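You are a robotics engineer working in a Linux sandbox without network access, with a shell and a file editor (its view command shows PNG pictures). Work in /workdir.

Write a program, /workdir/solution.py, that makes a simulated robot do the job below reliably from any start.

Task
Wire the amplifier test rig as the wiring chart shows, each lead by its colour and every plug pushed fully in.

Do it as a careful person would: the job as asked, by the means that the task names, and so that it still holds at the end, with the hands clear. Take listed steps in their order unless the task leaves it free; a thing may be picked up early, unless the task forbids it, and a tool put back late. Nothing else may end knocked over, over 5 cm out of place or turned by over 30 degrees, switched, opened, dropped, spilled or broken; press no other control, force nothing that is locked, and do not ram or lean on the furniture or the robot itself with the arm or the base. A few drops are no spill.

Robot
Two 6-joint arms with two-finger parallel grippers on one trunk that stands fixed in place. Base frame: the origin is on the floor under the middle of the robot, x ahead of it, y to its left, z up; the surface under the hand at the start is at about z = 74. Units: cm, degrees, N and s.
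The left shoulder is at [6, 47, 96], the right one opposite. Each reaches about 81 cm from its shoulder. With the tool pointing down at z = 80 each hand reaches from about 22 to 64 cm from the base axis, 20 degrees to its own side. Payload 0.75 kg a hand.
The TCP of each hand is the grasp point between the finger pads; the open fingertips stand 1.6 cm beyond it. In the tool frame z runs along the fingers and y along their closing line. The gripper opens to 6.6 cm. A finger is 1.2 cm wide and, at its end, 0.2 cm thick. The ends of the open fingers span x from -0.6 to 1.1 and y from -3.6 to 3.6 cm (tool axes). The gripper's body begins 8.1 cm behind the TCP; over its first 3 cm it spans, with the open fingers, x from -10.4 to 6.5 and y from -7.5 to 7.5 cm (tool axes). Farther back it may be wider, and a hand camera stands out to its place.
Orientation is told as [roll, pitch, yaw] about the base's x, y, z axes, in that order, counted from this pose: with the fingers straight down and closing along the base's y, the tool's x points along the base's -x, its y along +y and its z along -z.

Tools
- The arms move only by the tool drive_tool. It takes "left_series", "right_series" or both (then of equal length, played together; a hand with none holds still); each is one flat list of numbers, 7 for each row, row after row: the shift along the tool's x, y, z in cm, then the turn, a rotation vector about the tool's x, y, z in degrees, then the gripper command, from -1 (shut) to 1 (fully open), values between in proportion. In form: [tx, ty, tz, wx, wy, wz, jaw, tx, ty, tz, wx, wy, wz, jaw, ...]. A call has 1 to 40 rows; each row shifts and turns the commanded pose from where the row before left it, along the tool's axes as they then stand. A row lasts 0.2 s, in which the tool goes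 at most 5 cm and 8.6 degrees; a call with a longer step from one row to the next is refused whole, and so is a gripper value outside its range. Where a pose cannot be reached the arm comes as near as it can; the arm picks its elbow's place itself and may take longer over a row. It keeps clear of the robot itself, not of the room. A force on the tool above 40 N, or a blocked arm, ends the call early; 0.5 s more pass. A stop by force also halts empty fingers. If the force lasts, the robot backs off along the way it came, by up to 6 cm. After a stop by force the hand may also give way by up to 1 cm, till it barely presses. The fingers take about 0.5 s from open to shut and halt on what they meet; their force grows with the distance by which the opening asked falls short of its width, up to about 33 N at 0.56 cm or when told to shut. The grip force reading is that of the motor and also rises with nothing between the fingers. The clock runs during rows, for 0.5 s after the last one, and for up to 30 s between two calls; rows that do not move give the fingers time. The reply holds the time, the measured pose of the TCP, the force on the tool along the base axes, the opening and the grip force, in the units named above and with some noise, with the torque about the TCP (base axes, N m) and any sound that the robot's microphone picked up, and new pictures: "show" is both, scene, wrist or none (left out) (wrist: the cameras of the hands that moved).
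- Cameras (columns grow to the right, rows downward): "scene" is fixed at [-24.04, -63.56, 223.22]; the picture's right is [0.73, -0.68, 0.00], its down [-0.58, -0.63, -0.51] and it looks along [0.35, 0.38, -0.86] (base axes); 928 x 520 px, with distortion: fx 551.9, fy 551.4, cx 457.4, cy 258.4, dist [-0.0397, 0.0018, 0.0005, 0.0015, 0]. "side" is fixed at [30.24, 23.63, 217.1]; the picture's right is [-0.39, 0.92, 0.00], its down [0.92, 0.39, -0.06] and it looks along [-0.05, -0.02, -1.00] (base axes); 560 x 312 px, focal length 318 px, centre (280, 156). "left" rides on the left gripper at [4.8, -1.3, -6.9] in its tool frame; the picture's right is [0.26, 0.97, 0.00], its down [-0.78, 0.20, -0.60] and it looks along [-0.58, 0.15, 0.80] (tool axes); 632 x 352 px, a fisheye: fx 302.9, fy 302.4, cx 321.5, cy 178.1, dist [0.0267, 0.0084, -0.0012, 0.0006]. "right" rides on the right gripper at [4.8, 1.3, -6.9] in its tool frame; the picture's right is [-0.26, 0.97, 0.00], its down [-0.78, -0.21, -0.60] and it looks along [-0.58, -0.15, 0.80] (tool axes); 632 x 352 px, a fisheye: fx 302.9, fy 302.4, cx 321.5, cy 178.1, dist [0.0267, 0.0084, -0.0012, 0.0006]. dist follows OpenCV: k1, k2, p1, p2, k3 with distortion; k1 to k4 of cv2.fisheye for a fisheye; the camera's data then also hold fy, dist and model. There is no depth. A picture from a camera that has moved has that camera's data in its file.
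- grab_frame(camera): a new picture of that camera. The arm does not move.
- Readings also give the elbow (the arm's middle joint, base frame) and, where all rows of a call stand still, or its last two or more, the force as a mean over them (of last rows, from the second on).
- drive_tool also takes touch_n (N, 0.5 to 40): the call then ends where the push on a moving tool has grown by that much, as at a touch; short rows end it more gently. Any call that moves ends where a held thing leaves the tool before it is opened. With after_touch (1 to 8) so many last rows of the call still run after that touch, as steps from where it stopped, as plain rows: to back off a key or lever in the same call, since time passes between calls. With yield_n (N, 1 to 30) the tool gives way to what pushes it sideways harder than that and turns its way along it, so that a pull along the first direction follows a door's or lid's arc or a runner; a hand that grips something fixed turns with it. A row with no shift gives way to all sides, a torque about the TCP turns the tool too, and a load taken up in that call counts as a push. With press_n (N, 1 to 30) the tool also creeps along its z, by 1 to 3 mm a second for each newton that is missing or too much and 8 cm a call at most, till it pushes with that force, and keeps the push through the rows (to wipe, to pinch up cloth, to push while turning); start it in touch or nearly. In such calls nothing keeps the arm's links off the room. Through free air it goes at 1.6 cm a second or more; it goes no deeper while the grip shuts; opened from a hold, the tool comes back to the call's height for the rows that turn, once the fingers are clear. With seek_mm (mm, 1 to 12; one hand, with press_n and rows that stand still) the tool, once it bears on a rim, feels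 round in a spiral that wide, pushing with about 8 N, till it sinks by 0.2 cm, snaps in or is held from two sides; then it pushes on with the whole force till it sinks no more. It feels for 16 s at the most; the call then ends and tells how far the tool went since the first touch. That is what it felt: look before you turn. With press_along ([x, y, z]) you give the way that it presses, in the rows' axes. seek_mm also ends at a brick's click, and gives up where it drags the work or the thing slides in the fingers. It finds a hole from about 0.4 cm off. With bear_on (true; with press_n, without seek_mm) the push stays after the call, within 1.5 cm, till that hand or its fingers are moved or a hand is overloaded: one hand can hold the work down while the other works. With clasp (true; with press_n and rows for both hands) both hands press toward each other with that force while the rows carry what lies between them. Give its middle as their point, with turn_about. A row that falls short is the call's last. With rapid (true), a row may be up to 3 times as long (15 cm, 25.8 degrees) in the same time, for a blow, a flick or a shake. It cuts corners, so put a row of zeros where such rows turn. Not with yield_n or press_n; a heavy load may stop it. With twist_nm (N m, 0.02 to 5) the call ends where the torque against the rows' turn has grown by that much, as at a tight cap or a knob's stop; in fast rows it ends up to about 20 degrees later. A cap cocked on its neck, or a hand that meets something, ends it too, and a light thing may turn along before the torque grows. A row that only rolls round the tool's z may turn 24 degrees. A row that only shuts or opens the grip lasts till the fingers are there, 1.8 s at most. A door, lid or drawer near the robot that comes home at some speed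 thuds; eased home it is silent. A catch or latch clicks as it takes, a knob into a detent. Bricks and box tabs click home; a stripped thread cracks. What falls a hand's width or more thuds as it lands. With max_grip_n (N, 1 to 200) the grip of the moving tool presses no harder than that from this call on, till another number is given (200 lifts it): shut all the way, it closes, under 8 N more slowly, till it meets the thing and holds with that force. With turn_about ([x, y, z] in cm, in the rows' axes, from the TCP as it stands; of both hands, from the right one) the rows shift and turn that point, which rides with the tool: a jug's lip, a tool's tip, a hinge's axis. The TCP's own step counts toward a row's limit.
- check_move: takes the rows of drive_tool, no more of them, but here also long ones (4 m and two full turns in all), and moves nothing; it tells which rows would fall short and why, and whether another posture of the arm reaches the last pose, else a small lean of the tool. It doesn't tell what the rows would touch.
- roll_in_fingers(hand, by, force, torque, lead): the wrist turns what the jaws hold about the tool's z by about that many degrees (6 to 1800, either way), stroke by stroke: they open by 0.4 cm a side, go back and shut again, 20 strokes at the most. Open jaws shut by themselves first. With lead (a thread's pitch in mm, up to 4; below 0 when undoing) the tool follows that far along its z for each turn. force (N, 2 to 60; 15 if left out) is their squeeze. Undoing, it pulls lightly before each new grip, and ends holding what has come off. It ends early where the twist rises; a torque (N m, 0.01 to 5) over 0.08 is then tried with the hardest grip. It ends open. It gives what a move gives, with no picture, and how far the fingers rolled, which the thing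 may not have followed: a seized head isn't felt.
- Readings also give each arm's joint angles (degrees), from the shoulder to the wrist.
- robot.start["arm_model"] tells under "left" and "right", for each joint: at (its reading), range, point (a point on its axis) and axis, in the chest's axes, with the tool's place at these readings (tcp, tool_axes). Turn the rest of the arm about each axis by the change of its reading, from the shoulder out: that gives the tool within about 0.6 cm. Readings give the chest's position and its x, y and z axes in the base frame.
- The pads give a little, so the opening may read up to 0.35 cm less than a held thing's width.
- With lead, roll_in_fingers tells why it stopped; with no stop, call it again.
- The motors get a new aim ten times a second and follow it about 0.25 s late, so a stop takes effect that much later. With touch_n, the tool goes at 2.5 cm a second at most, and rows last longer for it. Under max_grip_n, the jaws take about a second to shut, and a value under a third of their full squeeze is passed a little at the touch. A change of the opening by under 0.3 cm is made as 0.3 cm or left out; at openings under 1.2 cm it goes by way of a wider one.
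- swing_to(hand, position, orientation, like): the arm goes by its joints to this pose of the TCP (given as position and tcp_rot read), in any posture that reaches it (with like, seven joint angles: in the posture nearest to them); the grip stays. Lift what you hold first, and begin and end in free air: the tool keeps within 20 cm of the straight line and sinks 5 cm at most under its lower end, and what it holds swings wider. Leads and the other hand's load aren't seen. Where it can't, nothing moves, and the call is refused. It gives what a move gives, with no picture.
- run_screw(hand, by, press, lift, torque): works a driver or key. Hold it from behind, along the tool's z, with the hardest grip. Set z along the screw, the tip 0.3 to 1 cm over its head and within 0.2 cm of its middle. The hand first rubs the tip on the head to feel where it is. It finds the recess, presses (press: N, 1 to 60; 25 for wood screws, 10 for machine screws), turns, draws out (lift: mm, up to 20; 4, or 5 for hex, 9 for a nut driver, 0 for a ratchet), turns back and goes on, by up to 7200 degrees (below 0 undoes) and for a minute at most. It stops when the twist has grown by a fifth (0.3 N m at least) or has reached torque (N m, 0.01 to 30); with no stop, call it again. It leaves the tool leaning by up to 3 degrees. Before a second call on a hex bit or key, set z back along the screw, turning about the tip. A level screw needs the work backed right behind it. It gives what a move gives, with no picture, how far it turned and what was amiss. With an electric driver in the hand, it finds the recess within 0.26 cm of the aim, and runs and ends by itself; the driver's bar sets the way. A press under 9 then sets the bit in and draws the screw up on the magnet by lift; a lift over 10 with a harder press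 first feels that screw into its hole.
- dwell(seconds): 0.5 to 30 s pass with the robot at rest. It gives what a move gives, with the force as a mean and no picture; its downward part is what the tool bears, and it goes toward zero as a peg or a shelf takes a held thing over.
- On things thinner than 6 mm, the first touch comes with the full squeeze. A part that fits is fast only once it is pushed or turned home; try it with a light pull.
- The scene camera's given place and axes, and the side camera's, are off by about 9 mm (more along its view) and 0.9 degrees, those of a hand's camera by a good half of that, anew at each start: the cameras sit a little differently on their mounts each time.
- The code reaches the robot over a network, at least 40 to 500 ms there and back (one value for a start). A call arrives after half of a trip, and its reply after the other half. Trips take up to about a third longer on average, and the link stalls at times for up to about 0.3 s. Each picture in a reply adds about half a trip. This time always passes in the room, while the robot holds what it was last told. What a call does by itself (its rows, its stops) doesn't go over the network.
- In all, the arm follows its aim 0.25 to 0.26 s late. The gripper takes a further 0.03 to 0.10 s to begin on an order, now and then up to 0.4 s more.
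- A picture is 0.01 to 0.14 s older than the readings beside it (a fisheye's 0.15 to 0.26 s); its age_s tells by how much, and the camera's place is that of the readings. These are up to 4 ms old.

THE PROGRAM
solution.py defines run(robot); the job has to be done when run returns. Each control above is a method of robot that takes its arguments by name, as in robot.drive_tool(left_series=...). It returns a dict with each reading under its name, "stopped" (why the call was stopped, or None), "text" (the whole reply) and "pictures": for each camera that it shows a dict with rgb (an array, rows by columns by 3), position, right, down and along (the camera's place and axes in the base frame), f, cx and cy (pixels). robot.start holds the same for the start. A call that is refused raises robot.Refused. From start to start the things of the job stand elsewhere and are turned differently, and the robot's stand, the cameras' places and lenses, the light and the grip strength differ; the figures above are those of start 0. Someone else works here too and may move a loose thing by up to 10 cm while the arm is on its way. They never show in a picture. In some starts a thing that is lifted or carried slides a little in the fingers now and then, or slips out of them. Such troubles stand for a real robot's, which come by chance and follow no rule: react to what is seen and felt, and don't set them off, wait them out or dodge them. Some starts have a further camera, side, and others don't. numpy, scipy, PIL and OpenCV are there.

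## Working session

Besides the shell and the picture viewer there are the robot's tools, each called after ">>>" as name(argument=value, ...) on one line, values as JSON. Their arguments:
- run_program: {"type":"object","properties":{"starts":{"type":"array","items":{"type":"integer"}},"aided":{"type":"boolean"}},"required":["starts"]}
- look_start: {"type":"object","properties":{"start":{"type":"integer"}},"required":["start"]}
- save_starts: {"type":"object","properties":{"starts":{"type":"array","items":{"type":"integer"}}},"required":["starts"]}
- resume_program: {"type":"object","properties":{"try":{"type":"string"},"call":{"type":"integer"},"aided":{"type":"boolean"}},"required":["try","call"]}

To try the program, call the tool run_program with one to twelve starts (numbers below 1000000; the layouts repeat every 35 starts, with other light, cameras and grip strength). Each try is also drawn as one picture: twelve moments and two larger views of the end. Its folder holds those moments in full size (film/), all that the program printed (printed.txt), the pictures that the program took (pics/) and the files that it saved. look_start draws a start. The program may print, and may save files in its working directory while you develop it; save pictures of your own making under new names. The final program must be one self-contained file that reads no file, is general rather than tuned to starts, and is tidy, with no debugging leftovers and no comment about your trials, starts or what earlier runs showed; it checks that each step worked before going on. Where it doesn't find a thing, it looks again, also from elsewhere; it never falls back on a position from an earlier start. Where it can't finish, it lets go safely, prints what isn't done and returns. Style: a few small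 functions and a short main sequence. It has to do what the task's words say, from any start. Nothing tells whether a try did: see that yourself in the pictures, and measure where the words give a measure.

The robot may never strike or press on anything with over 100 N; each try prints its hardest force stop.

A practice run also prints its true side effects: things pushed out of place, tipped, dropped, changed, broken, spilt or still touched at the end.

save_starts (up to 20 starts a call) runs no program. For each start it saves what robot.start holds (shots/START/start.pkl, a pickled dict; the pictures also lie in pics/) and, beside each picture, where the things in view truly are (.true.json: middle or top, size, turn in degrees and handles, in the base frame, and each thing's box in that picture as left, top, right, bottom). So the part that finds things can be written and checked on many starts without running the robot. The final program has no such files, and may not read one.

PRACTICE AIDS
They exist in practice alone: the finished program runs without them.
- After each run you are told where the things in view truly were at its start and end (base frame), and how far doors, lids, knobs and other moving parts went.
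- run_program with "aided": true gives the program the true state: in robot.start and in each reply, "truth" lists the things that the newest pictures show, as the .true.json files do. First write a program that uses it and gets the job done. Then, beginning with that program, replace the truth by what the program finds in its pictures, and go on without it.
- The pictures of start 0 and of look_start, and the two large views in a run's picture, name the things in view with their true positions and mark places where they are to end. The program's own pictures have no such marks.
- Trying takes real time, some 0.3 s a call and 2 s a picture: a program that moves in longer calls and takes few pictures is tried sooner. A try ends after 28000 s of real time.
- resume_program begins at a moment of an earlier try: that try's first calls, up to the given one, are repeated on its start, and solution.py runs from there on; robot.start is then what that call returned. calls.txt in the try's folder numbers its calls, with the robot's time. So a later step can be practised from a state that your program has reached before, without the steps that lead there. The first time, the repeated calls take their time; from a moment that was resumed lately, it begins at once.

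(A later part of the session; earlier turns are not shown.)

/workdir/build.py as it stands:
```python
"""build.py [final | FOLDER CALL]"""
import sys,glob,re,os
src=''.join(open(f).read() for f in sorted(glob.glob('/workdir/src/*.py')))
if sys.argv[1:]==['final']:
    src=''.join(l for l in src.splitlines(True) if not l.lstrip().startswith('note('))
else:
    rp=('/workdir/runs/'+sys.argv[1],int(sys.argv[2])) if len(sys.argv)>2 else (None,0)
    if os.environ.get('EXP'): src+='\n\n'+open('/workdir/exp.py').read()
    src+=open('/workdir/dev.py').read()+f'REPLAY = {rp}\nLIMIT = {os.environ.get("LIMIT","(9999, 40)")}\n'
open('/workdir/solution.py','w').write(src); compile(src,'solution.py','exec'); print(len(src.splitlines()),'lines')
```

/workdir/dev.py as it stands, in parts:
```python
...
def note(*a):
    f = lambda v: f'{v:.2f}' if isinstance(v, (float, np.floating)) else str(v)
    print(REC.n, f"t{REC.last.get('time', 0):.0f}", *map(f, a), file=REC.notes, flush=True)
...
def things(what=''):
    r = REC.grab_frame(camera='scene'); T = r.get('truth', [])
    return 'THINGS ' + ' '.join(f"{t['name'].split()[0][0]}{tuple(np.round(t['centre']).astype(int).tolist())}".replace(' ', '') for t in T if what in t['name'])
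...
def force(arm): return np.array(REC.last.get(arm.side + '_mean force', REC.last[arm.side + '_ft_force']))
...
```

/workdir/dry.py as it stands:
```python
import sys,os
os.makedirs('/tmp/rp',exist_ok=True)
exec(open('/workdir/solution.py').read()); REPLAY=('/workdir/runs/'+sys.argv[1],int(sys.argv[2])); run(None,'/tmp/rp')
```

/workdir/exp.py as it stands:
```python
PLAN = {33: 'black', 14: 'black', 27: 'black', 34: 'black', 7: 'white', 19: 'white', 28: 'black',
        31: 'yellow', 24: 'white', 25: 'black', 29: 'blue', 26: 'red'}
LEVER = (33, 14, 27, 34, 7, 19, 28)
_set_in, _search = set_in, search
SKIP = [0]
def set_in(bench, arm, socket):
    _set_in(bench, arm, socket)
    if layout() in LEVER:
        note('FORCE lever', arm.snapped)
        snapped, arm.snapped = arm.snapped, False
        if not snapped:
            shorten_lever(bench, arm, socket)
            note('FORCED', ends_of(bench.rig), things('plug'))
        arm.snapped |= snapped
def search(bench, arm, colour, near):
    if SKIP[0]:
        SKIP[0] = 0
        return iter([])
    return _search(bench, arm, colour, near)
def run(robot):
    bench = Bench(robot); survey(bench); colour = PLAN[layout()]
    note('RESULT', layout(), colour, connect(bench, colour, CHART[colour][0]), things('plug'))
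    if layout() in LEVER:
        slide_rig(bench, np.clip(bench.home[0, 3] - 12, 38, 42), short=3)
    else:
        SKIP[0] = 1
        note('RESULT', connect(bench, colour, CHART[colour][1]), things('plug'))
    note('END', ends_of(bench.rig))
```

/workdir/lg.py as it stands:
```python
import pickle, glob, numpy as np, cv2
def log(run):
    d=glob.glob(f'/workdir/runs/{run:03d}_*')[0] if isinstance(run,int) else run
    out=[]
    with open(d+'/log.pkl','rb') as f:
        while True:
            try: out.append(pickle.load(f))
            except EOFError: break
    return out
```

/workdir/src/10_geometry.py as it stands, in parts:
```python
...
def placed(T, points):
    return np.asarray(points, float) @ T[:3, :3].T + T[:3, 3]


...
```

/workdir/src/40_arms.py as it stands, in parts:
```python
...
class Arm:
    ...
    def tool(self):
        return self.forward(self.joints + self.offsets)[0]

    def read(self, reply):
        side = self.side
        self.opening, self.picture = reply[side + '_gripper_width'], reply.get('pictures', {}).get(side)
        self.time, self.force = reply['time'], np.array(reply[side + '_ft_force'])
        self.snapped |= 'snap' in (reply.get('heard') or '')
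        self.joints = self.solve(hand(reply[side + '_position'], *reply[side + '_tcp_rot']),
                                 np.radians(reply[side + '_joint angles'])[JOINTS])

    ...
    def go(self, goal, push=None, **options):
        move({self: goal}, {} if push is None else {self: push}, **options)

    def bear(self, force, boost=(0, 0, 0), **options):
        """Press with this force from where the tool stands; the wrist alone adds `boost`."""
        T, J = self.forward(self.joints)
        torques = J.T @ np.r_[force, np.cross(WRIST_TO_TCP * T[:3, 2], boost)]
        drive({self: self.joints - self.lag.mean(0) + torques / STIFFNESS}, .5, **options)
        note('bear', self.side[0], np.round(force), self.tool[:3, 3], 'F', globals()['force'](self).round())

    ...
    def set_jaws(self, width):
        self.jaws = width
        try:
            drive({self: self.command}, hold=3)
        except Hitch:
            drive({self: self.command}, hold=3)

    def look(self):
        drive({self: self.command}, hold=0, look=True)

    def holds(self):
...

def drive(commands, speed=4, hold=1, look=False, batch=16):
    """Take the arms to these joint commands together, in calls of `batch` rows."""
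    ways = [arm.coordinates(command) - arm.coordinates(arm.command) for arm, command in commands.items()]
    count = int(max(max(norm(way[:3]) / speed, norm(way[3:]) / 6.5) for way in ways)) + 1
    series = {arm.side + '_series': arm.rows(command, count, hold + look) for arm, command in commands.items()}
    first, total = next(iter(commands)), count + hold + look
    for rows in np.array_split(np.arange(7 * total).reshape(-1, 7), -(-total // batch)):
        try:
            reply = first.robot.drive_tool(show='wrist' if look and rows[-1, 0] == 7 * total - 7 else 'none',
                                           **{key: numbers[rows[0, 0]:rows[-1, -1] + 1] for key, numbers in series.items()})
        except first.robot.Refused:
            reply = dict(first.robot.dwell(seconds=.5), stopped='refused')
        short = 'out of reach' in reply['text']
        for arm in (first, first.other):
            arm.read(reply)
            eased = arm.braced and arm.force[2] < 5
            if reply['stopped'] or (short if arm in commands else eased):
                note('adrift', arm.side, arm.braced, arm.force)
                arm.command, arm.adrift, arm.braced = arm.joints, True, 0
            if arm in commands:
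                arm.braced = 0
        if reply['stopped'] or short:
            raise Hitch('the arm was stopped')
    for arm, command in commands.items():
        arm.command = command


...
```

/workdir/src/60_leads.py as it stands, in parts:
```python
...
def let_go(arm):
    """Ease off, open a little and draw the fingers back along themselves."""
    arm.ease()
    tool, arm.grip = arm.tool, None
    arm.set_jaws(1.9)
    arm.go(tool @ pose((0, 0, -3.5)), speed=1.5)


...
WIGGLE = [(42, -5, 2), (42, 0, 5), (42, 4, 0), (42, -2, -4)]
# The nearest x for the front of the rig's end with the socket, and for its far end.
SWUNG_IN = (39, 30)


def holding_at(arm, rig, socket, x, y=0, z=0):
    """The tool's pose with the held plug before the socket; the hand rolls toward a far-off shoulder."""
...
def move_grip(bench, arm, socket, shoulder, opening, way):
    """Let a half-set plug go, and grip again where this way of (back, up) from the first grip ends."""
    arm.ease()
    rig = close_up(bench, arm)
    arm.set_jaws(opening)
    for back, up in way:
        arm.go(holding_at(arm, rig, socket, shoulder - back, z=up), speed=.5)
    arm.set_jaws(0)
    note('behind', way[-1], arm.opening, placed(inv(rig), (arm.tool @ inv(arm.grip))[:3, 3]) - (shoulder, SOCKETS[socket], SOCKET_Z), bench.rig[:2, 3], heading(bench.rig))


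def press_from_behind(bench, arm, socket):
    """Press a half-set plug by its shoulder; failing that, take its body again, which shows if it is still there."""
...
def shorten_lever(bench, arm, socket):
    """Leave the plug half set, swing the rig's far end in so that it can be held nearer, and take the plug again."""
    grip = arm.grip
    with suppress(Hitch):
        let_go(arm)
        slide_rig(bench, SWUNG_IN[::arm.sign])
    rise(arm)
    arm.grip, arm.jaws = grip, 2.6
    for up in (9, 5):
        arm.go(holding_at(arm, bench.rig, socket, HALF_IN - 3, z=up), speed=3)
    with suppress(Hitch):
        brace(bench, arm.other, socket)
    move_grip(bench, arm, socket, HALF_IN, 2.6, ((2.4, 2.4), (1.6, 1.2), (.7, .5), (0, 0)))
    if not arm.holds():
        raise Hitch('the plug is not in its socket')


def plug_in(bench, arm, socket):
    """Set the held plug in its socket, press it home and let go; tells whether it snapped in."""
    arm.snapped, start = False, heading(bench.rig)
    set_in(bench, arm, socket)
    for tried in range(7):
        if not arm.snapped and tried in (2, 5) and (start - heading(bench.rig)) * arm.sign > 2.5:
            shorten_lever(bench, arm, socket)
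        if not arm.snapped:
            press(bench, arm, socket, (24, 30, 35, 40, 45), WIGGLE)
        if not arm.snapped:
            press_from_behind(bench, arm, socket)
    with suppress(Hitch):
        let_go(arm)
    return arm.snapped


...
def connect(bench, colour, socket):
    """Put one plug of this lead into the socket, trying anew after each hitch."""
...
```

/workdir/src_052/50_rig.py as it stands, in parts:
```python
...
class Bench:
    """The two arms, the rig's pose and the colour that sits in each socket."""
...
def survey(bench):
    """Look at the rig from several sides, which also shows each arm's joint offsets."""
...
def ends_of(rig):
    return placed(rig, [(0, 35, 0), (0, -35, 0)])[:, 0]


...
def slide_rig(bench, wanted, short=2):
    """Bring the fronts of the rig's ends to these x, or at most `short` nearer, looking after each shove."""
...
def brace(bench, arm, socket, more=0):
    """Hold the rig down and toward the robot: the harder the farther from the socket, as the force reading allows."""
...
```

```bash
cd /workdir && for s in 139 136 134; do echo "== $s"; grep -E " (cable|take|lifted|HITCH|STOPPED|RESULT|=====|close|FORCE|END|slide miss|brace) ?" runs/054_start$s/notes.txt | cut -c1-230; done
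```

```text
== 139
9 t33 slide miss [3.07 3.14] 2.24
19 t49 slide miss [-0.02 -0.  ] 2.31
27 t63 brace 32.46 [ 0.5  -0.34  0.17] [22.  6. 28.] [67. 20. 28.] 22.00
28 t64 ===== black supply - 15 [32.97 68.71 74.55] -74.84 TRUE d[-0.05  0.09  0.05] yaw-0 tilt90
30 t70 close black (0, -20, 0) [32.87 68.6  74.55] -74.44 moved [-0.09 -0.12  0.    0.    0.    0.39] TRUE d[-0.14  0.2   0.05] yaw-1 tilt90
35 t76 take 1.03 table 74.09 held-plug [0.07 0.02 0.09 0.   0.   0.19] TRUE d[-0.11  0.22 -0.04] yaw0 tilt90
36 t78 lifted 1.03 TRUE d[-0.11  0.2  -0.04] yaw-0 tilt90
51 t104 TEXT left hand out of reach, approached as far as the arm can: row 3 (row 3: the arm can't take that pose from this posture; short by 0.4 cm and 5.0 degrees)
51 t104 HITCH the arm was stopped @ set_in>set_in>go>move>drive
63 t125 slide miss [-0.09 -0.06] 2.32
70 t137 brace 32.46 [ 0.66 -0.33  0.15] [16.  2. 24.] [67. 19. 28.] 18.00
71 t138 ===== black supply - 15 [28.65 55.51 74.55] -53.34 TRUE d[-0.01  0.14  0.05] yaw2 tilt88
74 t143 close black (0, -20, 0) [28.53 55.44 74.55] -52.21 moved [-0.12 -0.07  0.    0.    0.    1.13] TRUE d[0.01 0.24 0.05] yaw1 tilt88
80 t151 take 1.03 table 74.10 held-plug [-0.12 -0.09  0.1   0.    0.    0.12] TRUE d[ 0.03  0.25 -0.05] yaw1 tilt89
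81 t152 lifted 1.03 TRUE d[ 0.09  0.26 -0.05] yaw1 tilt89
106 t192 TEXT taken
106 t192 RESULT 25 black True THINGS b(32,56,75) b(36,54,75) b(22,71,75) b(26,71,75) b(37,34,78) b(28,57,75) j(19,-63,75) b(23,-56,75) b(27,-55,75) b(31,-61,75)
106 t192 slide miss [-0.09 -0.02] 2.33
113 t204 brace 8.19 [ 0.47 -0.17 -0.32] [11.  2. 15.] [78. 27. 24.] 14.00
114 t206 cable black 0.90 [ 5.5   8.75 67.5 ]
121 t215 take 0.20 table 74.06 held-plug [-3.53 -8.28  0.06  0.    0.    0.14] TRUE d[ 5.43 -0.3  -0.01] yaw-2 tilt90
122 t217 lifted 0.20 TRUE d[ 5.07 -0.27 -2.  ] yaw2 tilt62
129 t226 HITCH no loose black plug was found @ connect>fetch
131 t231 slide miss [-0.33 -0.43] 2.15
137 t241 brace 8.19 [ 0.41 -0.13 -0.27] [ 9. -1. 16.] [79. 28. 23.] 14.00
138 t242 ===== black DC - 15 [30.88 59.72 74.55] 65.95 TRUE d[ 0.21 -0.03  0.05] yaw0 tilt90
141 t248 close black (0, -8, 0) [30.78 59.77 74.55] 66.09 moved [-0.09  0.05  0.    0.    0.    0.14] TRUE d[ 0.2  -0.14  0.05] yaw-0 tilt90
147 t255 take 1.03 table 74.10 held-plug [ 0.08 -0.04  0.1   0.    0.   -0.59] TRUE d[ 0.24 -0.13 -0.05] yaw1 tilt90
148 t257 lifted 1.03 TRUE d[ 0.29 -0.15 -0.04] yaw0 tilt89
185 t313 TEXT taken
185 t313 RESULT True THINGS b(32,56,75) b(36,54,75) b(22,71,75) b(26,71,75) b(37,34,78) b(37,5,78) b(23,-56,75) b(27,-55,75) b(31,-61,75) b(34,-60,75)
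185 t313 END [37.52 37.51]
== 136
9 t36 slide miss [12.02 11.98] -2.61
21 t60 slide miss [0.28 0.2 ] -2.71
27 t73 brace 10.25 [0.46 0.02 0.52] [14.  4. 18.] [65. 20. 29.] 14.00
30 t79 ===== yellow COM 15 [37.33 49.59 74.55] -104.42 TRUE d[0.14 0.25 0.05] yaw-3 tilt90
33 t86 close yellow (0, -15, 0) [37.32 49.46 74.55] -107.00 moved [-0.   -0.13  0.    0.    0.   -2.58] TRUE d[-0.    0.3   0.05] yaw0 tilt90
38 t94 take 1.01 table 74.01 held-plug [ 0.03 -0.01  0.01  0.    0.   -0.17] TRUE d[-0.03  0.37  0.04] yaw0 tilt90
39 t96 lifted 1.01 TRUE d[-0.1   0.33  0.01] yaw0 tilt90
59 t134 TEXT taken
59 t134 RESULT 31 yellow True THINGS b(27,50,75) b(31,50,75) b(38,11,78) b(33,38,75) b(38,52,75) b(49,62,75) j(27,-68,75) j(31,-68,75) b(34,-68,75) b(36,-68,75)
59 t134 slide miss [0.16 0.08] -2.78
67 t150 brace 9.53 [ 0.34  0.15 -0.38] [ 2. -6. 15.] [80. 32. 24.] 14.00
68 t151 cable yellow 0.72 [ 5.25  7.   52.5 ]
75 t162 take 0.20 table 74.10 held-plug [-5.42 -7.18  0.1   0.    0.    0.12] TRUE d[12.44  1.85 -0.05] yaw14 tilt90
76 t164 lifted 0.20 TRUE d[12.41  1.39 -2.59] yaw13 tilt81
83 t175 HITCH no loose yellow plug was found @ connect>fetch
85 t180 slide miss [-0.02 -0.29] -2.88
91 t191 brace 9.53 [ 0.28  0.02 -0.35] [10.  1. 16.] [82. 33. 23.] 14.00
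92 t192 ===== yellow DC + 15 [34.62 39.77 74.55] 62.92 TRUE d[ 0.11 -0.49  0.05] yaw-1 tilt90
94 t198 close yellow (0, -8, 0) [34.61 39.63 74.55] 62.31 moved [-0.01 -0.14  0.    0.    0.   -0.61] TRUE d[ 0.24 -0.42  0.05] yaw-0 tilt90
100 t206 take 1.01 table 74.04 held-plug [-0.07  0.03  0.04  0.    0.   -0.1 ] TRUE d[ 0.29 -0.35  0.01] yaw-0 tilt90
101 t208 lifted 1.01 TRUE d[ 0.28 -0.36  0.01] yaw0 tilt90
124 t248 TEXT taken
124 t248 RESULT True THINGS b(27,50,75) b(31,50,75) b(38,11,78) b(38,4,78) b(38,52,75) b(49,62,75) j(27,-68,75) j(31,-68,75) b(34,-68,75) b(36,-68,75)
124 t248 END [38.68 38.42]
== 134
9 t32 slide miss [11.84 12.16] 2.20
21 t53 slide miss [-0.01  0.27] 2.50
27 t64 brace 18.73 [ 0.56 -0.55  0.13] [24. 13. 16.] [63. 22. 30.] 14.00
28 t66 ===== red 10A 15 [30.89 56.07 74.55] -81.13 TRUE d[-0.02  0.24  0.05] yaw0 tilt90
31 t71 close red (0, -15, 0) [30.82 56.06 74.55] -80.76 moved [-0.08 -0.02  0.    0.    0.    0.37] TRUE d[-0.02  0.31  0.05] yaw-0 tilt90
37 t78 take 1.04 table 74.09 held-plug [ 0.06  0.01  0.09  0.    0.   -1.17] TRUE d[-0.11  0.4  -0.04] yaw1 tilt90
38 t80 lifted 1.04 TRUE d[-0.08  0.27 -0.14] yaw1 tilt90
61 t116 TEXT taken
61 t116 RESULT 26 red True THINGS b(39,21,78) b(40,47,75) b(25,58,75) b(26,52,75) b(37,62,75) b(38,63,75) j(26,-59,75) j(30,-59,75) b(34,-57,75) b(37,-56,75)
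61 t116 slide miss [0.36 0.2 ] 2.49
64 t121 brace 28.05 [ 0.55 -0.84  0.  ] [26. 12. 22.] [64. 22. 30.] 18.00
65 t122 cable red 0.91 [10.   9.  37.5]
71 t130 take 0.15 table 74.06 held-plug [-7.17 -5.43  0.06  0.    0.   -0.05] TRUE d[11.37  1.13 -0.01] yaw9 tilt90
72 t132 lifted 0.14 TRUE d[11.23  0.99 -2.38] yaw2 tilt77
79 t142 HITCH no loose red plug was found @ connect>fetch
81 t147 slide miss [-0.19 -0.81] 2.04
88 t158 brace 28.05 [ 0.61 -0.39  0.19] [25. 13. 22.] [67. 24. 28.] 18.00
89 t159 ===== red supply + 15 [35.81 47.13 74.55] 57.37 TRUE d[ 0.27 -0.25  0.45] yaw-0 tilt93
89 t159 HITCH a place is out of reach @ connect>fetch>look_closely>choose_grip>first_lean
89 t159 ===== red supply + 60 [35.81 47.13 74.55] 57.37 TRUE d[ 0.27 -0.25  0.45] yaw-0 tilt93
91 t163 close red (0, 0, 0) [35.89 47.19 74.55] 57.55 moved [0.09 0.06 0.   0.   0.   0.18] TRUE d[ 0.17 -0.21  0.45] yaw-1 tilt93
97 t171 take 1.05 table 74.10 held-plug [ 0.19 -0.12  0.1   0.    0.    0.01] TRUE d[ 0.11 -0.27  0.35] yaw-1 tilt93
98 t172 lifted 1.04 TRUE d[ 0.14 -0.27  0.36] yaw-1 tilt93
107 t187 slide miss [-0.39 -1.15] 1.97
115 t199 STOPPED stopped in row 4 (right hand): the force on the tool passed its limit at 40 N (the readings are from after the stop); the commanded pose is now the me
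115 t199 HITCH the arm was stopped @ connect>brace>bear>drive
116 t202 brace 28.05 [ 0.55 -0.72 -0.07] [19.  7. 14.] [68. 23. 28.] 17.00
118 t203 ===== red supply + 15 [29.08 42.06 74.55] 56.65 TRUE d[ 0.35 -0.2   0.05] yaw-1 tilt90
121 t208 close red (0, -20, 0) [29.01 42.15 74.55] 56.37 moved [-0.07  0.09  0.    0.    0.   -0.28] TRUE d[ 0.32 -0.3   0.05] yaw-0 tilt90
127 t216 take 1.04 table 74.10 held-plug [-0.03  0.02  0.1   0.    0.    0.01] TRUE d[ 0.32 -0.34 -0.05] yaw-0 tilt90
128 t217 lifted 1.04 TRUE d[ 0.36 -0.21 -0.05] yaw0 tilt90
148 t245 TEXT taken
148 t245 RESULT True THINGS b(38,20,78) b(38,29,78) b(25,57,75) b(26,52,75) b(37,62,75) b(38,63,75) j(26,-59,75) j(30,-59,75) b(34,-57,75) b(37,-56,75)
148 t245 END [38.51 37.87]
```

```bash
cd /workdir && cat > /tmp/ed2.py <<'E'
def sub(f,a,b):
    s=open(f).read(); assert s.count(a)==1,(f,a,s.count(a)); open(f,'w').write(s.replace(a,b))
sub('src/40_arms.py','''        self.jaws = width
        try:
            drive({self: self.command}, hold=3)
        except Hitch:
            drive({self: self.command}, hold=3)

    def look(self):
        drive({self: self.command}, hold=0, look=True)
''','''        self.jaws = width
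        insist(lambda: drive({self: self.command}, hold=3))

    def look(self):
        insist(lambda: drive({self: self.command}, hold=0, look=True))
''')
sub('src/40_arms.py','''def drive(commands,''','''def insist(step):
    """Take a gentle step, and once more if it was cut short, as by a force stop of the hand that holds the rig."""
    try:
        step()
    except Hitch:
        step()


def drive(commands,''')
sub('src/60_leads.py',"        arm.go(holding_at(arm, rig, socket, shoulder - back, z=up), speed=.5)\n","        insist(lambda: arm.go(holding_at(arm, rig, socket, shoulder - back, z=up), speed=.5))\n")
sub('src/60_leads.py',"# The nearest x for the front of the rig's end with the socket, and for its far end.\nSWUNG_IN = (39, 30)\n","")
sub('src/60_leads.py',"    grip = arm.grip\n    with suppress(Hitch):\n        let_go(arm)\n        slide_rig(bench, SWUNG_IN[::arm.sign])","    grip, far_end = arm.grip, 36 - np.clip(bench.rig[1, 3] * arm.sign, 0, 6)\n    with suppress(Hitch):\n        let_go(arm)\n        slide_rig(bench, (39, far_end)[::arm.sign])")
sub('src/60_leads.py',"    for tried in range(7):\n        if not arm.snapped and tried in (2, 5) and","    for tried in range(6):\n        if not arm.snapped and tried == 2 and")
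E
python /tmp/ed2.py && sed -i 's/^PLAN = {/PLAN = {/' exp.py && EXP=1 python build.py && timeout 500 python dry.py 054_start138 140; grep -nE "REPLAY|HITCH|STOPPED|FORCE" /tmp/rp/notes.txt | head -12 | cut -c1-150; grep -E "^1(2[5-9]|3[0-9]) " /tmp/rp/notes.txt | grep -vE "REPLAY|rigfit" | cut -c1-150 | head -30
```

```text
1391 lines
calls 141 sim 239.3 real 12
74:30 t68 STOPPED stopped in row 4 (right hand): the force on the tool passed its limit at 40 N (the readings are from after the stop); the commanded 
77:30 t68 HITCH the arm was stopped @ connect>brace>bear>drive
121:57 t115 FORCE lever False
173:100 t182 FORCED [39.49 30.47] THINGS b(33,79,75) b(36,80,75) b(34,67,75) b(38,66,75) b(37,45,78) b(35,72,75) j(28,-46,75) j(32,-46,75) b(34,-53,75
216:129 t223 STOPPED stopped in row 5 (right hand): the force on the tool passed its limit at 40 N (the readings are from after the stop); the command
219:129 t223 HITCH the arm was stopped @ insist><lambda>>go>move>drive
220:130 t223 REPLAY DIFFERS
222:131 t225 REPLAY DIFFERS
224:132 t226 REPLAY DIFFERS
226:132 t227 HITCH the plug is not in its socket @ connect>plug_in>press_from_behind
227:133 t227 REPLAY DIFFERS
229:134 t230 REPLAY DIFFERS
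125 t217 bear l [0 0 0] [37.02 45.01 79.71] F [-1. -2. -7.]
128 t222 move l [ 36.9  45.2  80.3 -10.1 -18.6  -6.7] err [-0.43  0.2  -0.36  0.2   0.95 -0.36] w 2.55 F [-2. -2. -9.] lag [-0.2  1.7  0.5 -0.6  0.1 -
129 t223 STOPPED stopped in row 5 (right hand): the force on the tool passed its limit at 40 N (the readings are from after the stop); the commanded p
129 t223 adrift left 0 [ 2.6  1.2 -1.8]
129 t223 adrift right 22.00 [3.6 4.5 0.1]
129 t223 HITCH the arm was stopped @ insist><lambda>>go>move>drive
130 t225 move l [ 35.7  44.9  80.4 -10.3 -21.1  -6.2] err [-2.52  0.05  0.4  -0.27 -1.5   0.03] w 2.55 F [12.  1. -7.] lag [ -0.7  -2.4   5.9   8.7  -
131 t226 move l [ 35.5  44.8  85.1 -10.3 -21.4  -6.7] err [-3.33  0.08  5.63 -0.31 -1.79 -0.41] w 2.55 F [  1.  -1. -11.] lag [ -1.9 -17.7   7.4 -12.9
132 t227 behind (0, 0) 2.55 [-3.24 -0.35  5.63] [35.86 12.86] -9.75
132 t227 HITCH the plug is not in its socket @ connect>plug_in>press_from_behind
133 t230 reset left [-37.58   8.61 -30.65 -35.03  48.92 -91.21]
135 t233 move l [ 35.3  66.5  75.8   0.1 -20.6 -99.2] err [-0.17 -0.17 -8.96 -0.68  0.39  0.62] w 2.58 F [ -8. -10.  13.] lag [ -2.2  13.6   4.6  -0.9
136 t234 move l [ 35.3  66.5  75.8  -0.  -20.7 -99.1] err [-0.19 -0.18 -1.45 -0.77  0.5   0.68] w 2.55 F [-2. -3.  6.] lag [-2.   3.9  2.8  1.3 -2.7 -
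137 t235 move l [ 35.2  66.5  75.9  -0.2 -20.7 -99. ] err [-0.28 -0.18 -0.1  -0.73  0.68  0.71] w 1.88 F [-6. -5.  6.] lag [-1.9  1.9  2.9  0.4  2.  -
138 t237 bear l [0 0 0] [35.17 67.73 78.34] F [-1. -2. -8.]
```

```bash
cd /workdir && grep -E "^(11[3-9]|12[0-9]|130) " runs/054_start138/notes.txt | cut -c1-220; python - <<'E'
from lg import log
L=log('runs/054_start138')
print(L[129][2]['text'][:900])
for i in range(100,131):
    r=L[i][2]; print(i,[k for k in L[i][1] if 'series' in k],r.get('right_ft_force'),r.get('right_position'))
E
```

```text
113 t201 move l [ 35.4  45.2  79.4 -10.  -19.   -5.1] err [-0.07  0.11 -0.12  0.24  0.5  -0.01] w 1.93 F [-10.  -1.   4.] lag [-0.1 -0.2  0.5 -1.4 -0.2  1.4] v 0.50 
114 t202 move l [ 35.8  45.1  79.6 -10.3 -19.4  -5.1] err [ 0.04  0.06  0.06 -0.15  0.15 -0.13] w 1.93 F [-8.  0.  4.] lag [-0.4 -0.2  0.3 -2.2  0.3  2. ] v 0.50 
115 t203 behind (1.95, 0) 0.56 [-1.85 -0.02  0.09] [35.42 12.81] -8.47
116 t205 bear r [-15.   0. -22.] [46.16  5.76 80.01] F [15.  1. 24.]
116 t205 brace 36.94 [ 0.32 -0.17 -0.49] [15.  1. 24.] [63. -1. 27.] 22.00
117 t206 bear l [16. -3. -6.] [36.01 44.99 79.61] F [-10.   1.  -1.]
117 t206 press 18 False [0.13 0.01 0.03] F [-10.   1.  -1.] [15.  1. 24.] [11.72 -5.42  6.01]
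118 t208 bear l [24. -5. -8.] [36.06 44.99 79.64] F [-24.   2.   2.]
118 t208 press 27 False [0.18 0.01 0.06] F [-24.   2.   2.] [16.  1. 25.] [11.76 -5.42  6.  ]
119 t209 bear l [29. -6. -8.] [36.3  44.99 79.72] F [-26.   0.  -3.]
119 t209 press 34 False [ 0.42 -0.    0.14] F [-26.   0.  -3.] [16.  0. 27.] [11.81 -5.43  6.01]
120 t211 bear l [29. -6. -8.] [36.35 44.98 79.72] F [-26.  -0.  -9.]
120 t211 press 40 False [ 0.48 -0.    0.13] F [-26.  -0.  -9.] [15. -1. 25.] [11.83 -5.44  6.01]
121 t212 bear l [29. -6. -8.] [36.48 44.98 79.75] F [-23.  -1. -11.]
121 t212 press 45 False [ 0.61 -0.01  0.16] F [-23.  -1. -11.] [17.  0. 25.] [11.93 -5.48  6.05]
122 t213 bear l [ 29. -11.  -6.] [36.66 44.96 79.79] F [-22.   4. -11.]
122 t213 press 42 False [ 0.78 -0.03  0.21] Fw [-22.   4. -11.] [18.  1. 25.] [11.98 -5.51  6.06]
123 t214 bear l [29. -6. -3.] [37.01 44.96 79.95] F [-21.  -0. -14.]
123 t214 press 42 False [ 1.14 -0.03  0.36] Fw [-21.  -0. -14.] [18.  0. 25.] [12.1  -5.57  6.08]
124 t215 bear l [29. -2. -8.] [37.23 44.96 80.  ] F [-21.  -3. -10.]
124 t215 press 42 False [ 1.35 -0.03  0.42] Fw [-21.  -3. -10.] [21.  4. 23.] [12.18 -5.57  6.11]
125 t217 bear l [0 0 0] [37.02 45.01 79.71] F [-1. -2. -7.]
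126 t218 rigfit (1.5, 1.5, 0) 98.71 0.30 [ 0.44  0.05 -0.    0.09 -0.02 -1.28]
128 t222 move l [ 36.9  45.2  80.3 -10.1 -18.6  -6.7] err [-0.43  0.2  -0.36  0.2   0.95 -0.36] w 2.55 F [-2. -2. -9.] lag [-0.2  1.7  0.5 -0.6  0.1 -0. ] v 0.50 
129 t223 STOPPED stopped in row 5 (right hand): the force on the tool passed its limit at 40 N (the readings are from after the stop); the commanded pose is now the me
129 t223 adrift left 0 [ 2.6  1.2 -1.8]
129 t223 adrift right 22.00 [3.6 4.5 0.1]
129 t223 HITCH the arm was stopped @ press_from_behind>move_grip>go>move>drive
130 t225 move l [ 35.7  44.9  80.4 -10.3 -21.1  -6.2] err [ 0.48  0.1   0.45 -0.29 -1.49  0.16] w 2.55 F [12.  1. -7.] lag [-0.2  1.1 -0.2  0.8  0.3 -1.1] v 1 
time: 223.2
left_position: [37.98, 45.02, 80.14]
left_tcp_rot: [-12.6, -19.1, -3.4]
left_ft_force: [2.6, 1.2, -1.8]
left_torque: [-0.15, 0.09, 0.0]
left_gripper_width: 2.55
left_gripper_force: 0.1
left_joint angles: [-6.1, 9.9, 0.0, 140.1, 50.8, 20.3, -58.3]
left_elbow: [17.01, 48.22, 124.51]
right_position: [46.06, 6.22, 80.49]
right_tcp_rot: [34.5, -15.6, -16.2]
right_ft_force: [3.6, 4.5, 0.1]
right_torque: [0.12, 0.07, -0.05]
right_gripper_width: 0.0
right_gripper_force: 0.1
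right_joint angles: [53.1, 52.7, 0.0, 63.2, -0.9, 26.7, 65.1]
right_elbow: [22.5, -25.0, 109.41]
left joints allow a turn about the tool's z of: [110.0, -230.0]
chest position: [-0.01, 0.01, 96.0]
chest axes: [[1.0, 0.0, 0.0], [0.0, 1.0, 0.0], [0.0, 0.0, 1.0]]
stops so far: 2, the hardest at 40 N
stopped in row 5 (right hand): the force on the tool passed its limit at 40 N (the readings are from after the stop); t
100 [] None None
101 ['left_series'] [16.7, 6.4, 20.9] [45.53, 6.44, 80.3]
102 ['left_series'] [17.8, 7.4, 20.5] [45.54, 6.41, 80.3]
103 ['left_series'] [17.2, 7.9, 18.3] [45.61, 6.37, 80.31]
104 ['left_series'] [18.2, 6.4, 19.9] [45.68, 6.34, 80.32]
105 ['left_series'] [16.8, 4.6, 18.3] [45.83, 6.3, 80.38]
106 ['left_series'] [17.3, 4.0, 18.2] [45.93, 6.24, 80.36]
107 ['left_series'] [16.1, 2.1, 20.1] [45.77, 6.28, 80.28]
108 ['left_series'] [15.2, 2.8, 20.4] [45.77, 6.28, 80.28]
109 ['left_series'] [15.0, 2.2, 19.9] [45.77, 6.28, 80.28]
110 ['left_series'] [16.2, 3.5, 19.8] [45.76, 6.28, 80.28]
111 ['left_series'] [16.7, 3.6, 20.3] [45.76, 6.28, 80.27]
112 ['left_series'] [16.0, 3.9, 19.3] [45.76, 6.28, 80.27]
113 ['left_series'] [17.5, 3.6, 19.5] [45.76, 6.28, 80.27]
114 ['left_series'] [15.9, 3.8, 19.4] [45.76, 6.28, 80.27]
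115 ['left_series'] [17.1, 3.0, 19.8] [45.77, 6.27, 80.27]
116 ['right_series'] [15.3, 0.7, 24.4] [45.77, 6.28, 80.26]
117 ['left_series'] [15.0, 1.3, 25.0] [45.82, 6.24, 80.26]
118 ['left_series'] [15.7, 1.8, 24.8] [45.86, 6.23, 80.25]
119 ['left_series'] [16.7, 1.2, 26.4] [45.91, 6.21, 80.26]
120 ['left_series'] [16.6, -1.4, 24.1] [45.93, 6.2, 80.26]
121 ['left_series'] [18.4, 0.3, 24.1] [46.02, 6.15, 80.3]
122 ['left_series'] [17.9, 1.1, 24.8] [46.07, 6.11, 80.31]
123 ['left_series'] [18.4, 1.5, 24.4] [46.18, 6.04, 80.33]
124 ['left_series'] [21.5, 5.1, 21.5] [46.26, 6.03, 80.36]
125 ['left_series'] [17.4, 2.1, 27.4] [46.01, 6.09, 80.26]
126 ['left_series'] [17.8, 1.5, 26.8] [46.0, 6.08, 80.26]
127 ['left_series'] [18.9, 3.9, 25.4] [46.0, 6.09, 80.25]
128 ['left_series'] [18.5, 3.6, 24.4] [46.0, 6.09, 80.24]
129 ['left_series'] [3.6, 4.5, 0.1] [46.06, 6.22, 80.49]
130 ['left_series'] [3.3, 3.8, -0.6] [46.06, 6.21, 80.47]
```

```bash
cd /workdir && sed -n 97,102p runs/054_start138/calls.txt; cp exp.py exp_054.py; cat > exp.py <<'E'
CAP = [9]
def press(bench, arm, socket, pushes, wiggle=()):
    start, way = arm.tool[:3, 3], bench.rig[:3, 0]
    with suppress(Hitch):
        for push, aside, up in [*product(pushes, [0], [0]), *wiggle]:
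            if not arm.snapped and (arm.tool[:3, 3] - start) @ way < 1.3:
                if not arm.other.braced:
                    brace(bench, arm.other, socket)
                share = min(.8 * push, 26)
                bias = (min(push / 3, 9) + (CAP[0] - 9) * np.clip((push - 27) / 13, 0, 1)) * arm.tool[:3, 2] + (0, aside * arm.sign, up)
                arm.bear(share * way + bias, (push - share) * way, hold=2)
                note('press', CAP[0], push, arm.snapped, (arm.tool[:3, 3] - start), 'F' + 'w' * bool(aside or up), force(arm).round(), force(arm.other).round(), placed(inv(bench.rig), arm.other.tool[:3, 3]))
_set_in = set_in
def set_in(bench, arm, socket):
    _set_in(bench, arm, socket)
    shorten_lever(bench, arm, socket)
    note('FORCED', ends_of(bench.rig), things('plug'))
    for CAP[0] in CAPS:
        if not arm.snapped:
            press(bench, arm, socket, (24, 30, 35, 40, 45), WIGGLE)
        if not arm.snapped:
            press_from_behind(bench, arm, socket)
    note('RESULT', arm.snapped, things('plug'))
    raise SystemExit
def run(robot):
    bench = Bench(robot); survey(bench)
    connect(bench, 'black', 'supply -')
CAPS = [15]
E
EXP=1 LIMIT="(400, 12)" python build.py 054_start138 100 && python dry.py 054_start138 101 && grep -nE "REPLAY|FORCE|press" /tmp/rp/notes.txt | cut -c1-150
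```

```text
97 179.2 s drive_tool
98 180.3 s drive_tool
99 181.9 s drive_tool
100 182.0 s grab_frame
101 183.8 s drive_tool
102 185.1 s drive_tool
1391 lines
calls 102 sim 183.8 real 14
114:54 t111 press 9 18 False [ 0.    0.   -0.01] F [-18.  -1.   2.] [18.  4. 16.] [ 11.12 -14.19   6.59]
118:56 t114 press 9 27 False [0.31 0.   0.09] F [-20.  -4.   0.] [17.  2. 17.] [ 10.99 -14.18   6.6 ]
172:100 t182 FORCED [39.49 30.47] THINGS b(33,79,75) b(36,80,75) b(34,67,75) b(38,66,75) b(37,45,78) b(35,72,75) j(28,-46,75) j(32,-46,75) b(34,-53,75
174:101 t184 press 15 24 False [ 0.2  -0.01  0.05] F [-15.   1.   1.] [17.  6. 21.] [11.74 -5.44  6.05]
```

>>> resume_program(try="054_start138", call=100, aided=true)

```text
start 138: the program crashed; ended at 240 s after 31 calls; force stops 1, the hardest at 40 N; side effects: rig was pushed out of place; rig black lead a is still touched; rig is still touched; picture: runs/055_start138/film.png
truly, at the start (base frame, cm): patch lead middle [34.2, 90.7, 74.2]; banana plug middle [32.7, 79.4, 74.6], turned -178.0 degrees; banana plug middle [36.5, 79.5, 74.6], turned -178.0 degrees; patch lead middle [40.3, 76.8, 74.2]; banana plug middle [34.2, 67.2, 74.6], turned 157.0 degrees; banana plug middle [37.7, 65.7, 74.6], turned 157.0 degrees; patch lead middle [51.5, 87.6, 74.2]; banana plug middle [46.1, 77.5, 74.6], turned 161.0 degrees; banana plug middle [49.7, 76.3, 74.6], turned 161.0 degrees; patch lead middle [30.2, -57.1, 74.2]; jack plug middle [28.4, -46.0, 74.6], turned 0.0 degrees; jack plug middle [32.2, -46.0, 74.6], turned 0.0 degrees; patch lead middle [40.9, -61.7, 74.4]; banana plug middle [34.1, -52.8, 74.6], turned 24.0 degrees; banana plug middle [37.4, -50.8, 74.6], turned 22.0 degrees; patch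 lead middle [43.3, -61.5, 74.4]
truly, at the end (base frame, cm): patch lead middle [34.2, 90.6, 74.2]; banana plug middle [32.7, 79.4, 74.6], turned -178.0 degrees; banana plug middle [36.3, 79.5, 74.6], turned 179.0 degrees; patch lead middle [39.8, 77.0, 74.2]; banana plug middle [34.2, 67.2, 74.6], turned 157.0 degrees; banana plug middle [37.7, 65.7, 74.6], turned 163.0 degrees; patch lead middle [29.5, 55.5, 75.0]; banana plug middle [39.6, 44.5, 78.3], turned -101.0 degrees; banana plug middle [35.2, 71.6, 74.6], turned -27.0 degrees; patch lead middle [30.2, -57.1, 74.2]; jack plug middle [28.4, -46.0, 74.6], turned 0.0 degrees; jack plug middle [32.2, -46.0, 74.6], turned 0.0 degrees; patch lead middle [40.9, -61.7, 74.4]; banana plug middle [34.1, -52.8, 74.6], turned 24.0 degrees; banana plug middle [37.4, -50.8, 74.6], turned 22.0 degrees; patch lead middle [43.3, -61.5, 74.4]
calls 131 sim 240.2 real 586
Traceback (most recent call last):
  File "solution.py", line 1389, in run
    if robot is not None: raise RuntimeError('development build')
                          ^^^^^^^^^^^^^^^^^^^^^^^^^^^^^^^^^^^^^^^
RuntimeError: development build
```

```bash
cd /workdir; awk '$1>=100' runs/055_start138/notes.txt | grep -vE " (bear|rigfit|cand|mount|calib|lined|reset) " | cut -c1-200; cat runs/055_start138/times.txt | tr '\n' ';'
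```

```text
100 t182 TEXT taken
100 t182 FORCED [39.49 30.47] THINGS b(33,79,75) b(36,80,75) b(34,67,75) b(38,66,75) b(37,45,78) b(35,72,75) j(28,-46,75) j(32,-46,75) b(34,-53,75) b(37,-51,75)
101 t199 press 15 24 False [ 0.13 -0.03 -0.05] F [-17.  -1.  -2.] [10. -3. 20.] [11.71 -5.47  6.03]
102 t200 press 15 30 False [ 0.29 -0.02  0.02] F [-27.  -1.  -1.] [11. -2. 20.] [11.73 -5.48  6.03]
103 t202 press 15 35 False [ 0.66 -0.07  0.17] F [-27.  -1.  -2.] [13. -1. 20.] [11.86 -5.53  6.  ]
104 t203 press 15 40 False [ 1.11 -0.09  0.26] F [-23.  -1.  -4.] [14. -0. 20.] [12.   -5.61  6.03]
105 t204 press 15 45 False [ 1.4  -0.11  0.3 ] F [-24.  -2.  -9.] [16.  1. 20.] [12.09 -5.63  6.04]
107 t207 depth -3.20 -3.09 False 141.92 [35.44 12.77] -8.66 TRUE d[-0.62  0.16 -0.14] yaw1 tilt87
111 t213 move l [ 35.1  45.1  79.3 -10.2 -19.2  -5.4] err [-0.14  0.01 -0.23 -0.03  0.34 -0.22] w 1.93 F [10. -1. -6.] lag [ 0.1  1.4 -0.3 -1.3 -0.3  1.2] v 0.50 
112 t215 move l [ 35.5  45.2  79.6 -10.3 -19.3  -5.2] err [-0.07  0.13  0.05 -0.14  0.28 -0.03] w 1.93 F [-2. -0. -6.] lag [-0.5  1.3  0.6 -0.7  0.3  0.5] v 0.50 
113 t216 move l [ 36.   45.   79.5  -9.9 -19.2  -6.2] err [ 0.04  0.02 -0.04  0.33  0.29 -0.86] w 1.93 F [-8.  1.  5.] lag [-0.5 -0.2  0.2 -2.4  0.7  2. ] v 0.50 
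114 t217 behind (1.95, 0) 0.56 [-1.85 -0.02 -0.06] [35.45 12.77] -8.67
115 t219 brace 36.94 [ 0.37 -0.14 -0.5 ] [16.  2. 23.] [63. -1. 27.] 22.00
116 t220 press 15 18 False [0.05 0.03 0.  ] F [-14.   1.  -0.] [16.  2. 24.] [11.74 -5.38  6.  ]
117 t222 press 15 27 False [0.16 0.01 0.04] F [-22.   0.   1.] [17.  2. 24.] [11.78 -5.4   6.  ]
118 t223 press 15 34 False [ 0.26 -0.01  0.07] F [-31.   3.   2.] [18.  2. 24.] [11.82 -5.39  6.  ]
119 t224 press 15 40 False [ 0.57 -0.05  0.21] F [-24.   1.  -4.] [18.  2. 25.] [11.94 -5.49  6.02]
120 t226 press 15 45 False [ 0.63 -0.06  0.17] F [-28.   2.  -6.] [18.  4. 23.] [11.95 -5.5   6.01]
121 t227 press 15 42 False [ 0.84 -0.08  0.2 ] Fw [-22.   5.  -9.] [19.  3. 25.] [12.02 -5.51  6.02]
122 t228 press 15 42 False [ 0.94 -0.08  0.18] Fw [-30.   1.  -9.] [20.  5. 23.] [12.05 -5.51  6.02]
123 t229 press 15 42 False [ 1.32 -0.07  0.19] Fw [-24.  -2.  -5.] [20.  4. 25.] [12.13 -5.55  6.03]
127 t236 move l [ 37.1  45.1  80.4 -10.1 -18.6  -6.5] err [-0.44  0.13 -0.34  0.21  0.91 -0.05] w 2.55 F [ -1.  -2. -10.] lag [-0.1  1.6  0.6 -0.6 -0.2  0.5] v 0.50 
128 t237 move l [ 38.6  44.7  80.1 -10.3 -19.9  -6.2] err [ 0.14 -0.11  0.11 -0.18 -0.31  0.13] w 2.55 F [-9.  1.  6.] lag [-0.4 -0.3  0.5 -1.7  0.6  1.6] v 0.50 
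129 t239 move l [ 39.1  44.6  79.4 -10.2 -19.6  -6.4] err [-0.02 -0.03 -0.11  0.03 -0.02  0.08] w 2.55 F [-9.  1.  4.] lag [-0.4 -0.1  0.6 -0.8  0.3  0.7] v 0.50 
130 t240 behind (0, 0) 1.04 [ 0.04 -0.04 -0.13] [36.03 12.78] -9.87
131 t240 TEXT taken
131 t240 RESULT False THINGS b(33,79,75) b(36,80,75) b(34,67,75) b(38,66,75) b(40,44,78) b(35,72,75) j(28,-46,75) j(32,-46,75) b(34,-53,75) b(37,-51,75)
101 81.1 17.2 0;102 11.6 1.4 0;103 28.1 1.2 0;104 39.5 1.3 0;105 38.2 1.4 0;106 61.4 1.9 0;107 7.1 1.0 1;108 5.8 1.4 0;109 5.3 1.0 1;110 5.6 1.6 0;111 5.1 2.0 0;112 3.9 1.3 0;113 4.1 1.2 0;114 5.8 1.6 0;115 5.3 1.5 0;116 24.0 1.5 0;117 23.2 1.4 0;118 6.7 1.4 0;119 42.9 1.2 0;120 5.1 1.3 0;121 37.8 1.2 0;122 22.8 1.4 0;123 29.0 1.1 0;124 35.1 2.0 0;125 4.6 1.0 1;126 5.5 1.8 0;127 6.7 1.6 0;128 5.7 1.6 0;129 3.8 1.2 0;130 6.4 1.6 0;131 1.7 0.0 1;
```

```bash
cd /workdir && python build.py final && cp solution.py final_056.py && cp -r src src_056; diff final_052.py solution.py; grep -nE "note\(|truth|REC|open\(|print\(" solution.py; python - <<'E'
import ast,builtins,symtable
src=open('/workdir/solution.py').read(); g={}; exec(compile(src,'s','exec'),g)
def walk(t):
    for s in t.get_symbols():
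        if s.is_global() and s.is_referenced() and s.get_name() not in g and not hasattr(builtins,s.get_name()): print('UNDEFINED',t.get_name(),s.get_name())
    for c in t.get_children(): walk(c)
walk(symtable.symtable(src,'s','exec'))
import re
print('unused',[n for n in g if not n.startswith('__') and len(re.findall(r'\b'+n+r'\b',src))<2])
E
```

```text
1272 lines
19c19
< TIME_LIMIT = 1500
---
> TIME_LIMIT = 1800
296c296
< CABLE, BEYOND = patch((-3.2, -2.6), (0,)), patch((5.3, 5.9), (0,))
---
> CABLE, AXIS, BEYOND = patch((-3.2, -2.6), (0,)), patch((0, 2.7), (0,)), patch((5.3, 5.9), (0,))
433a434,443
> def find_cable(view, colour, middle, yaw):
>     """A plug-long straight piece of this lead's cable near `middle`, heading roughly this way, or None."""
>     corner, steps = np.subtract(middle, 8), np.arange(2, 14, .25)
>     own = likeness(table_contrast(view, corner, (16, 16))[0], colour)
>     poses = grid(steps, steps, yaw + np.arange(-82.5, 90, 15)).reshape(-1, 3)
>     merit = coverage(own, AXIS, poses) - 2 * coverage(own, BESIDE, poses) - .04 * norm(poses[:, :2] - 8, axis=1)
>     at = poses[merit.argmax()]
>     return pose((*corner + at[:2], TABLE + RADIUS), yaw=at[2]) @ pose((-1.35, 0, 0)) if merit.max() > .25 else None
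> 
> 
579,582c589
<         try:
<             drive({self: self.command}, hold=3)
<         except Hitch:
<             drive({self: self.command}, hold=3)
---
>         insist(lambda: drive({self: self.command}, hold=3))
585c592
<         drive({self: self.command}, hold=0, look=True)
---
>         insist(lambda: drive({self: self.command}, hold=0, look=True))
590a598,605
> def insist(step):
>     """Take a gentle step, and once more if it was cut short, as by a force stop of the hand that holds the rig."""
>     try:
>         step()
>     except Hitch:
>         step()
> 
> 
1007a1023,1036
> def take_cable(bench, arm, colour, spot, yaw):
>     """Grip a lead's cable near this spot before its first socket, facing roughly this way; tells whether it did."""
>     x, y, _ = placed(bench.rig, (spot[0], SOCKETS[CHART[colour][0]] + spot[1] * arm.sign, 0))
>     rise(arm)
>     arm.jaws = 6.6
>     arm.go(hand((x - 2, y, 94), pitch=15), look=True)
>     cable = find_cable(arm.view(), colour, (x, y), yaw * arm.sign)
>     if cable is not None:
>         with suppress(Hitch):
>             ahead = cable @ pose((9, 0, 0))
>             take(arm, ahead, *choose_grip(bench, arm, ahead, [(9, pitch, 0) for pitch in (0, 15, -15)]))
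>     return arm.grip is not None
> 
> 
1009c1038,1041
<     """Bring a lead's free end in from the table's edge: push the rig back and lift the lead by its cable."""
---
>     """Draw a lead's free end into the open by its cable: off the rig's board, or else in from the table's edge."""
>     if take_cable(bench, arm, colour, (-10, 17), 90):
>         put_down(bench, arm, colour)
>         return
1011,1016c1043
<     socket = bench.rig @ pose((0, SOCKETS[CHART[colour][0]], 0))
<     (x, y, _), arm.jaws = placed(socket, (-21, 0, 0)), 6.6
<     arm.go(hand((x - 2, y, 94), pitch=15), look=True)
<     across = likeness(table_contrast(arm.view(), (x - 8, y - 8), (16, 16))[0], colour)[76:85].mean(0)
<     if across.max() > .3:
<         cable = pose((x, y - 8 + across.argmax() * PIXEL, TABLE + RADIUS))
---
>     if take_cable(bench, arm, colour, (-21, 0), 0):
1018d1044
<             take(arm, cable, *choose_grip(bench, arm, cable, [(.5, 0, 0), (.5, 15, 0)]))
1020c1046
<                 arm.go(socket @ mirrored(arm, spot), speed=1.2)
---
>                 arm.go(bench.rig @ pose((0, SOCKETS[CHART[colour][0]], 0)) @ mirrored(arm, spot), speed=1.2)
1128c1154
<         arm.go(holding_at(arm, rig, socket, shoulder - back, z=up), speed=.5)
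---
>         insist(lambda: arm.go(holding_at(arm, rig, socket, shoulder - back, z=up), speed=.5))
1149a1176,1192
> def shorten_lever(bench, arm, socket):
>     """Leave the plug half set, swing the rig's far end in so that it can be held nearer, and take the plug again."""
>     grip, far_end = arm.grip, 36 - np.clip(bench.rig[1, 3] * arm.sign, 0, 6)
>     with suppress(Hitch):
>         let_go(arm)
>         slide_rig(bench, (39, far_end)[::arm.sign])
>     rise(arm)
>     arm.grip, arm.jaws = grip, 2.6
>     for up in (9, 5):
>         arm.go(holding_at(arm, bench.rig, socket, HALF_IN - 3, z=up), speed=3)
>     with suppress(Hitch):
>         brace(bench, arm.other, socket)
>     move_grip(bench, arm, socket, HALF_IN, 2.6, ((2.4, 2.4), (1.6, 1.2), (.7, .5), (0, 0)))
>     if not arm.holds():
>         raise Hitch('the plug is not in its socket')
> 
> 
1152c1195
<     arm.snapped = False
---
>     arm.snapped, start = False, heading(bench.rig)
1154c1197,1199
<     for _ in range(6):
---
>     for tried in range(6):
>         if not arm.snapped and tried == 2 and (start - heading(bench.rig)) * arm.sign > 2.5:
>             shorten_lever(bench, arm, socket)
1179a1225,1226
>     if colour in bench.plugged.values():
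>         haul_in(bench, arm, colour)
1188c1235
<     for tried in range(5):
---
>     for _ in range(5):
1207,1208d1253
<             elif tried == 1 and not first:
<                 haul_in(bench, arm, colour)
1267:                    print(f'Not done: the {colour} lead is not fully in {socket}')
1270:        print('Not done:', hitch)
UNDEFINED top x
UNDEFINED top back
UNDEFINED top roll
UNDEFINED top pitch
unused ['run']
```

```bash
cd /workdir && cmp solution.py final_056.py && wc -l solution.py && python -c "import ast;ast.parse(open('solution.py').read());print('ok')"
```

```text
1272 solution.py
ok
```

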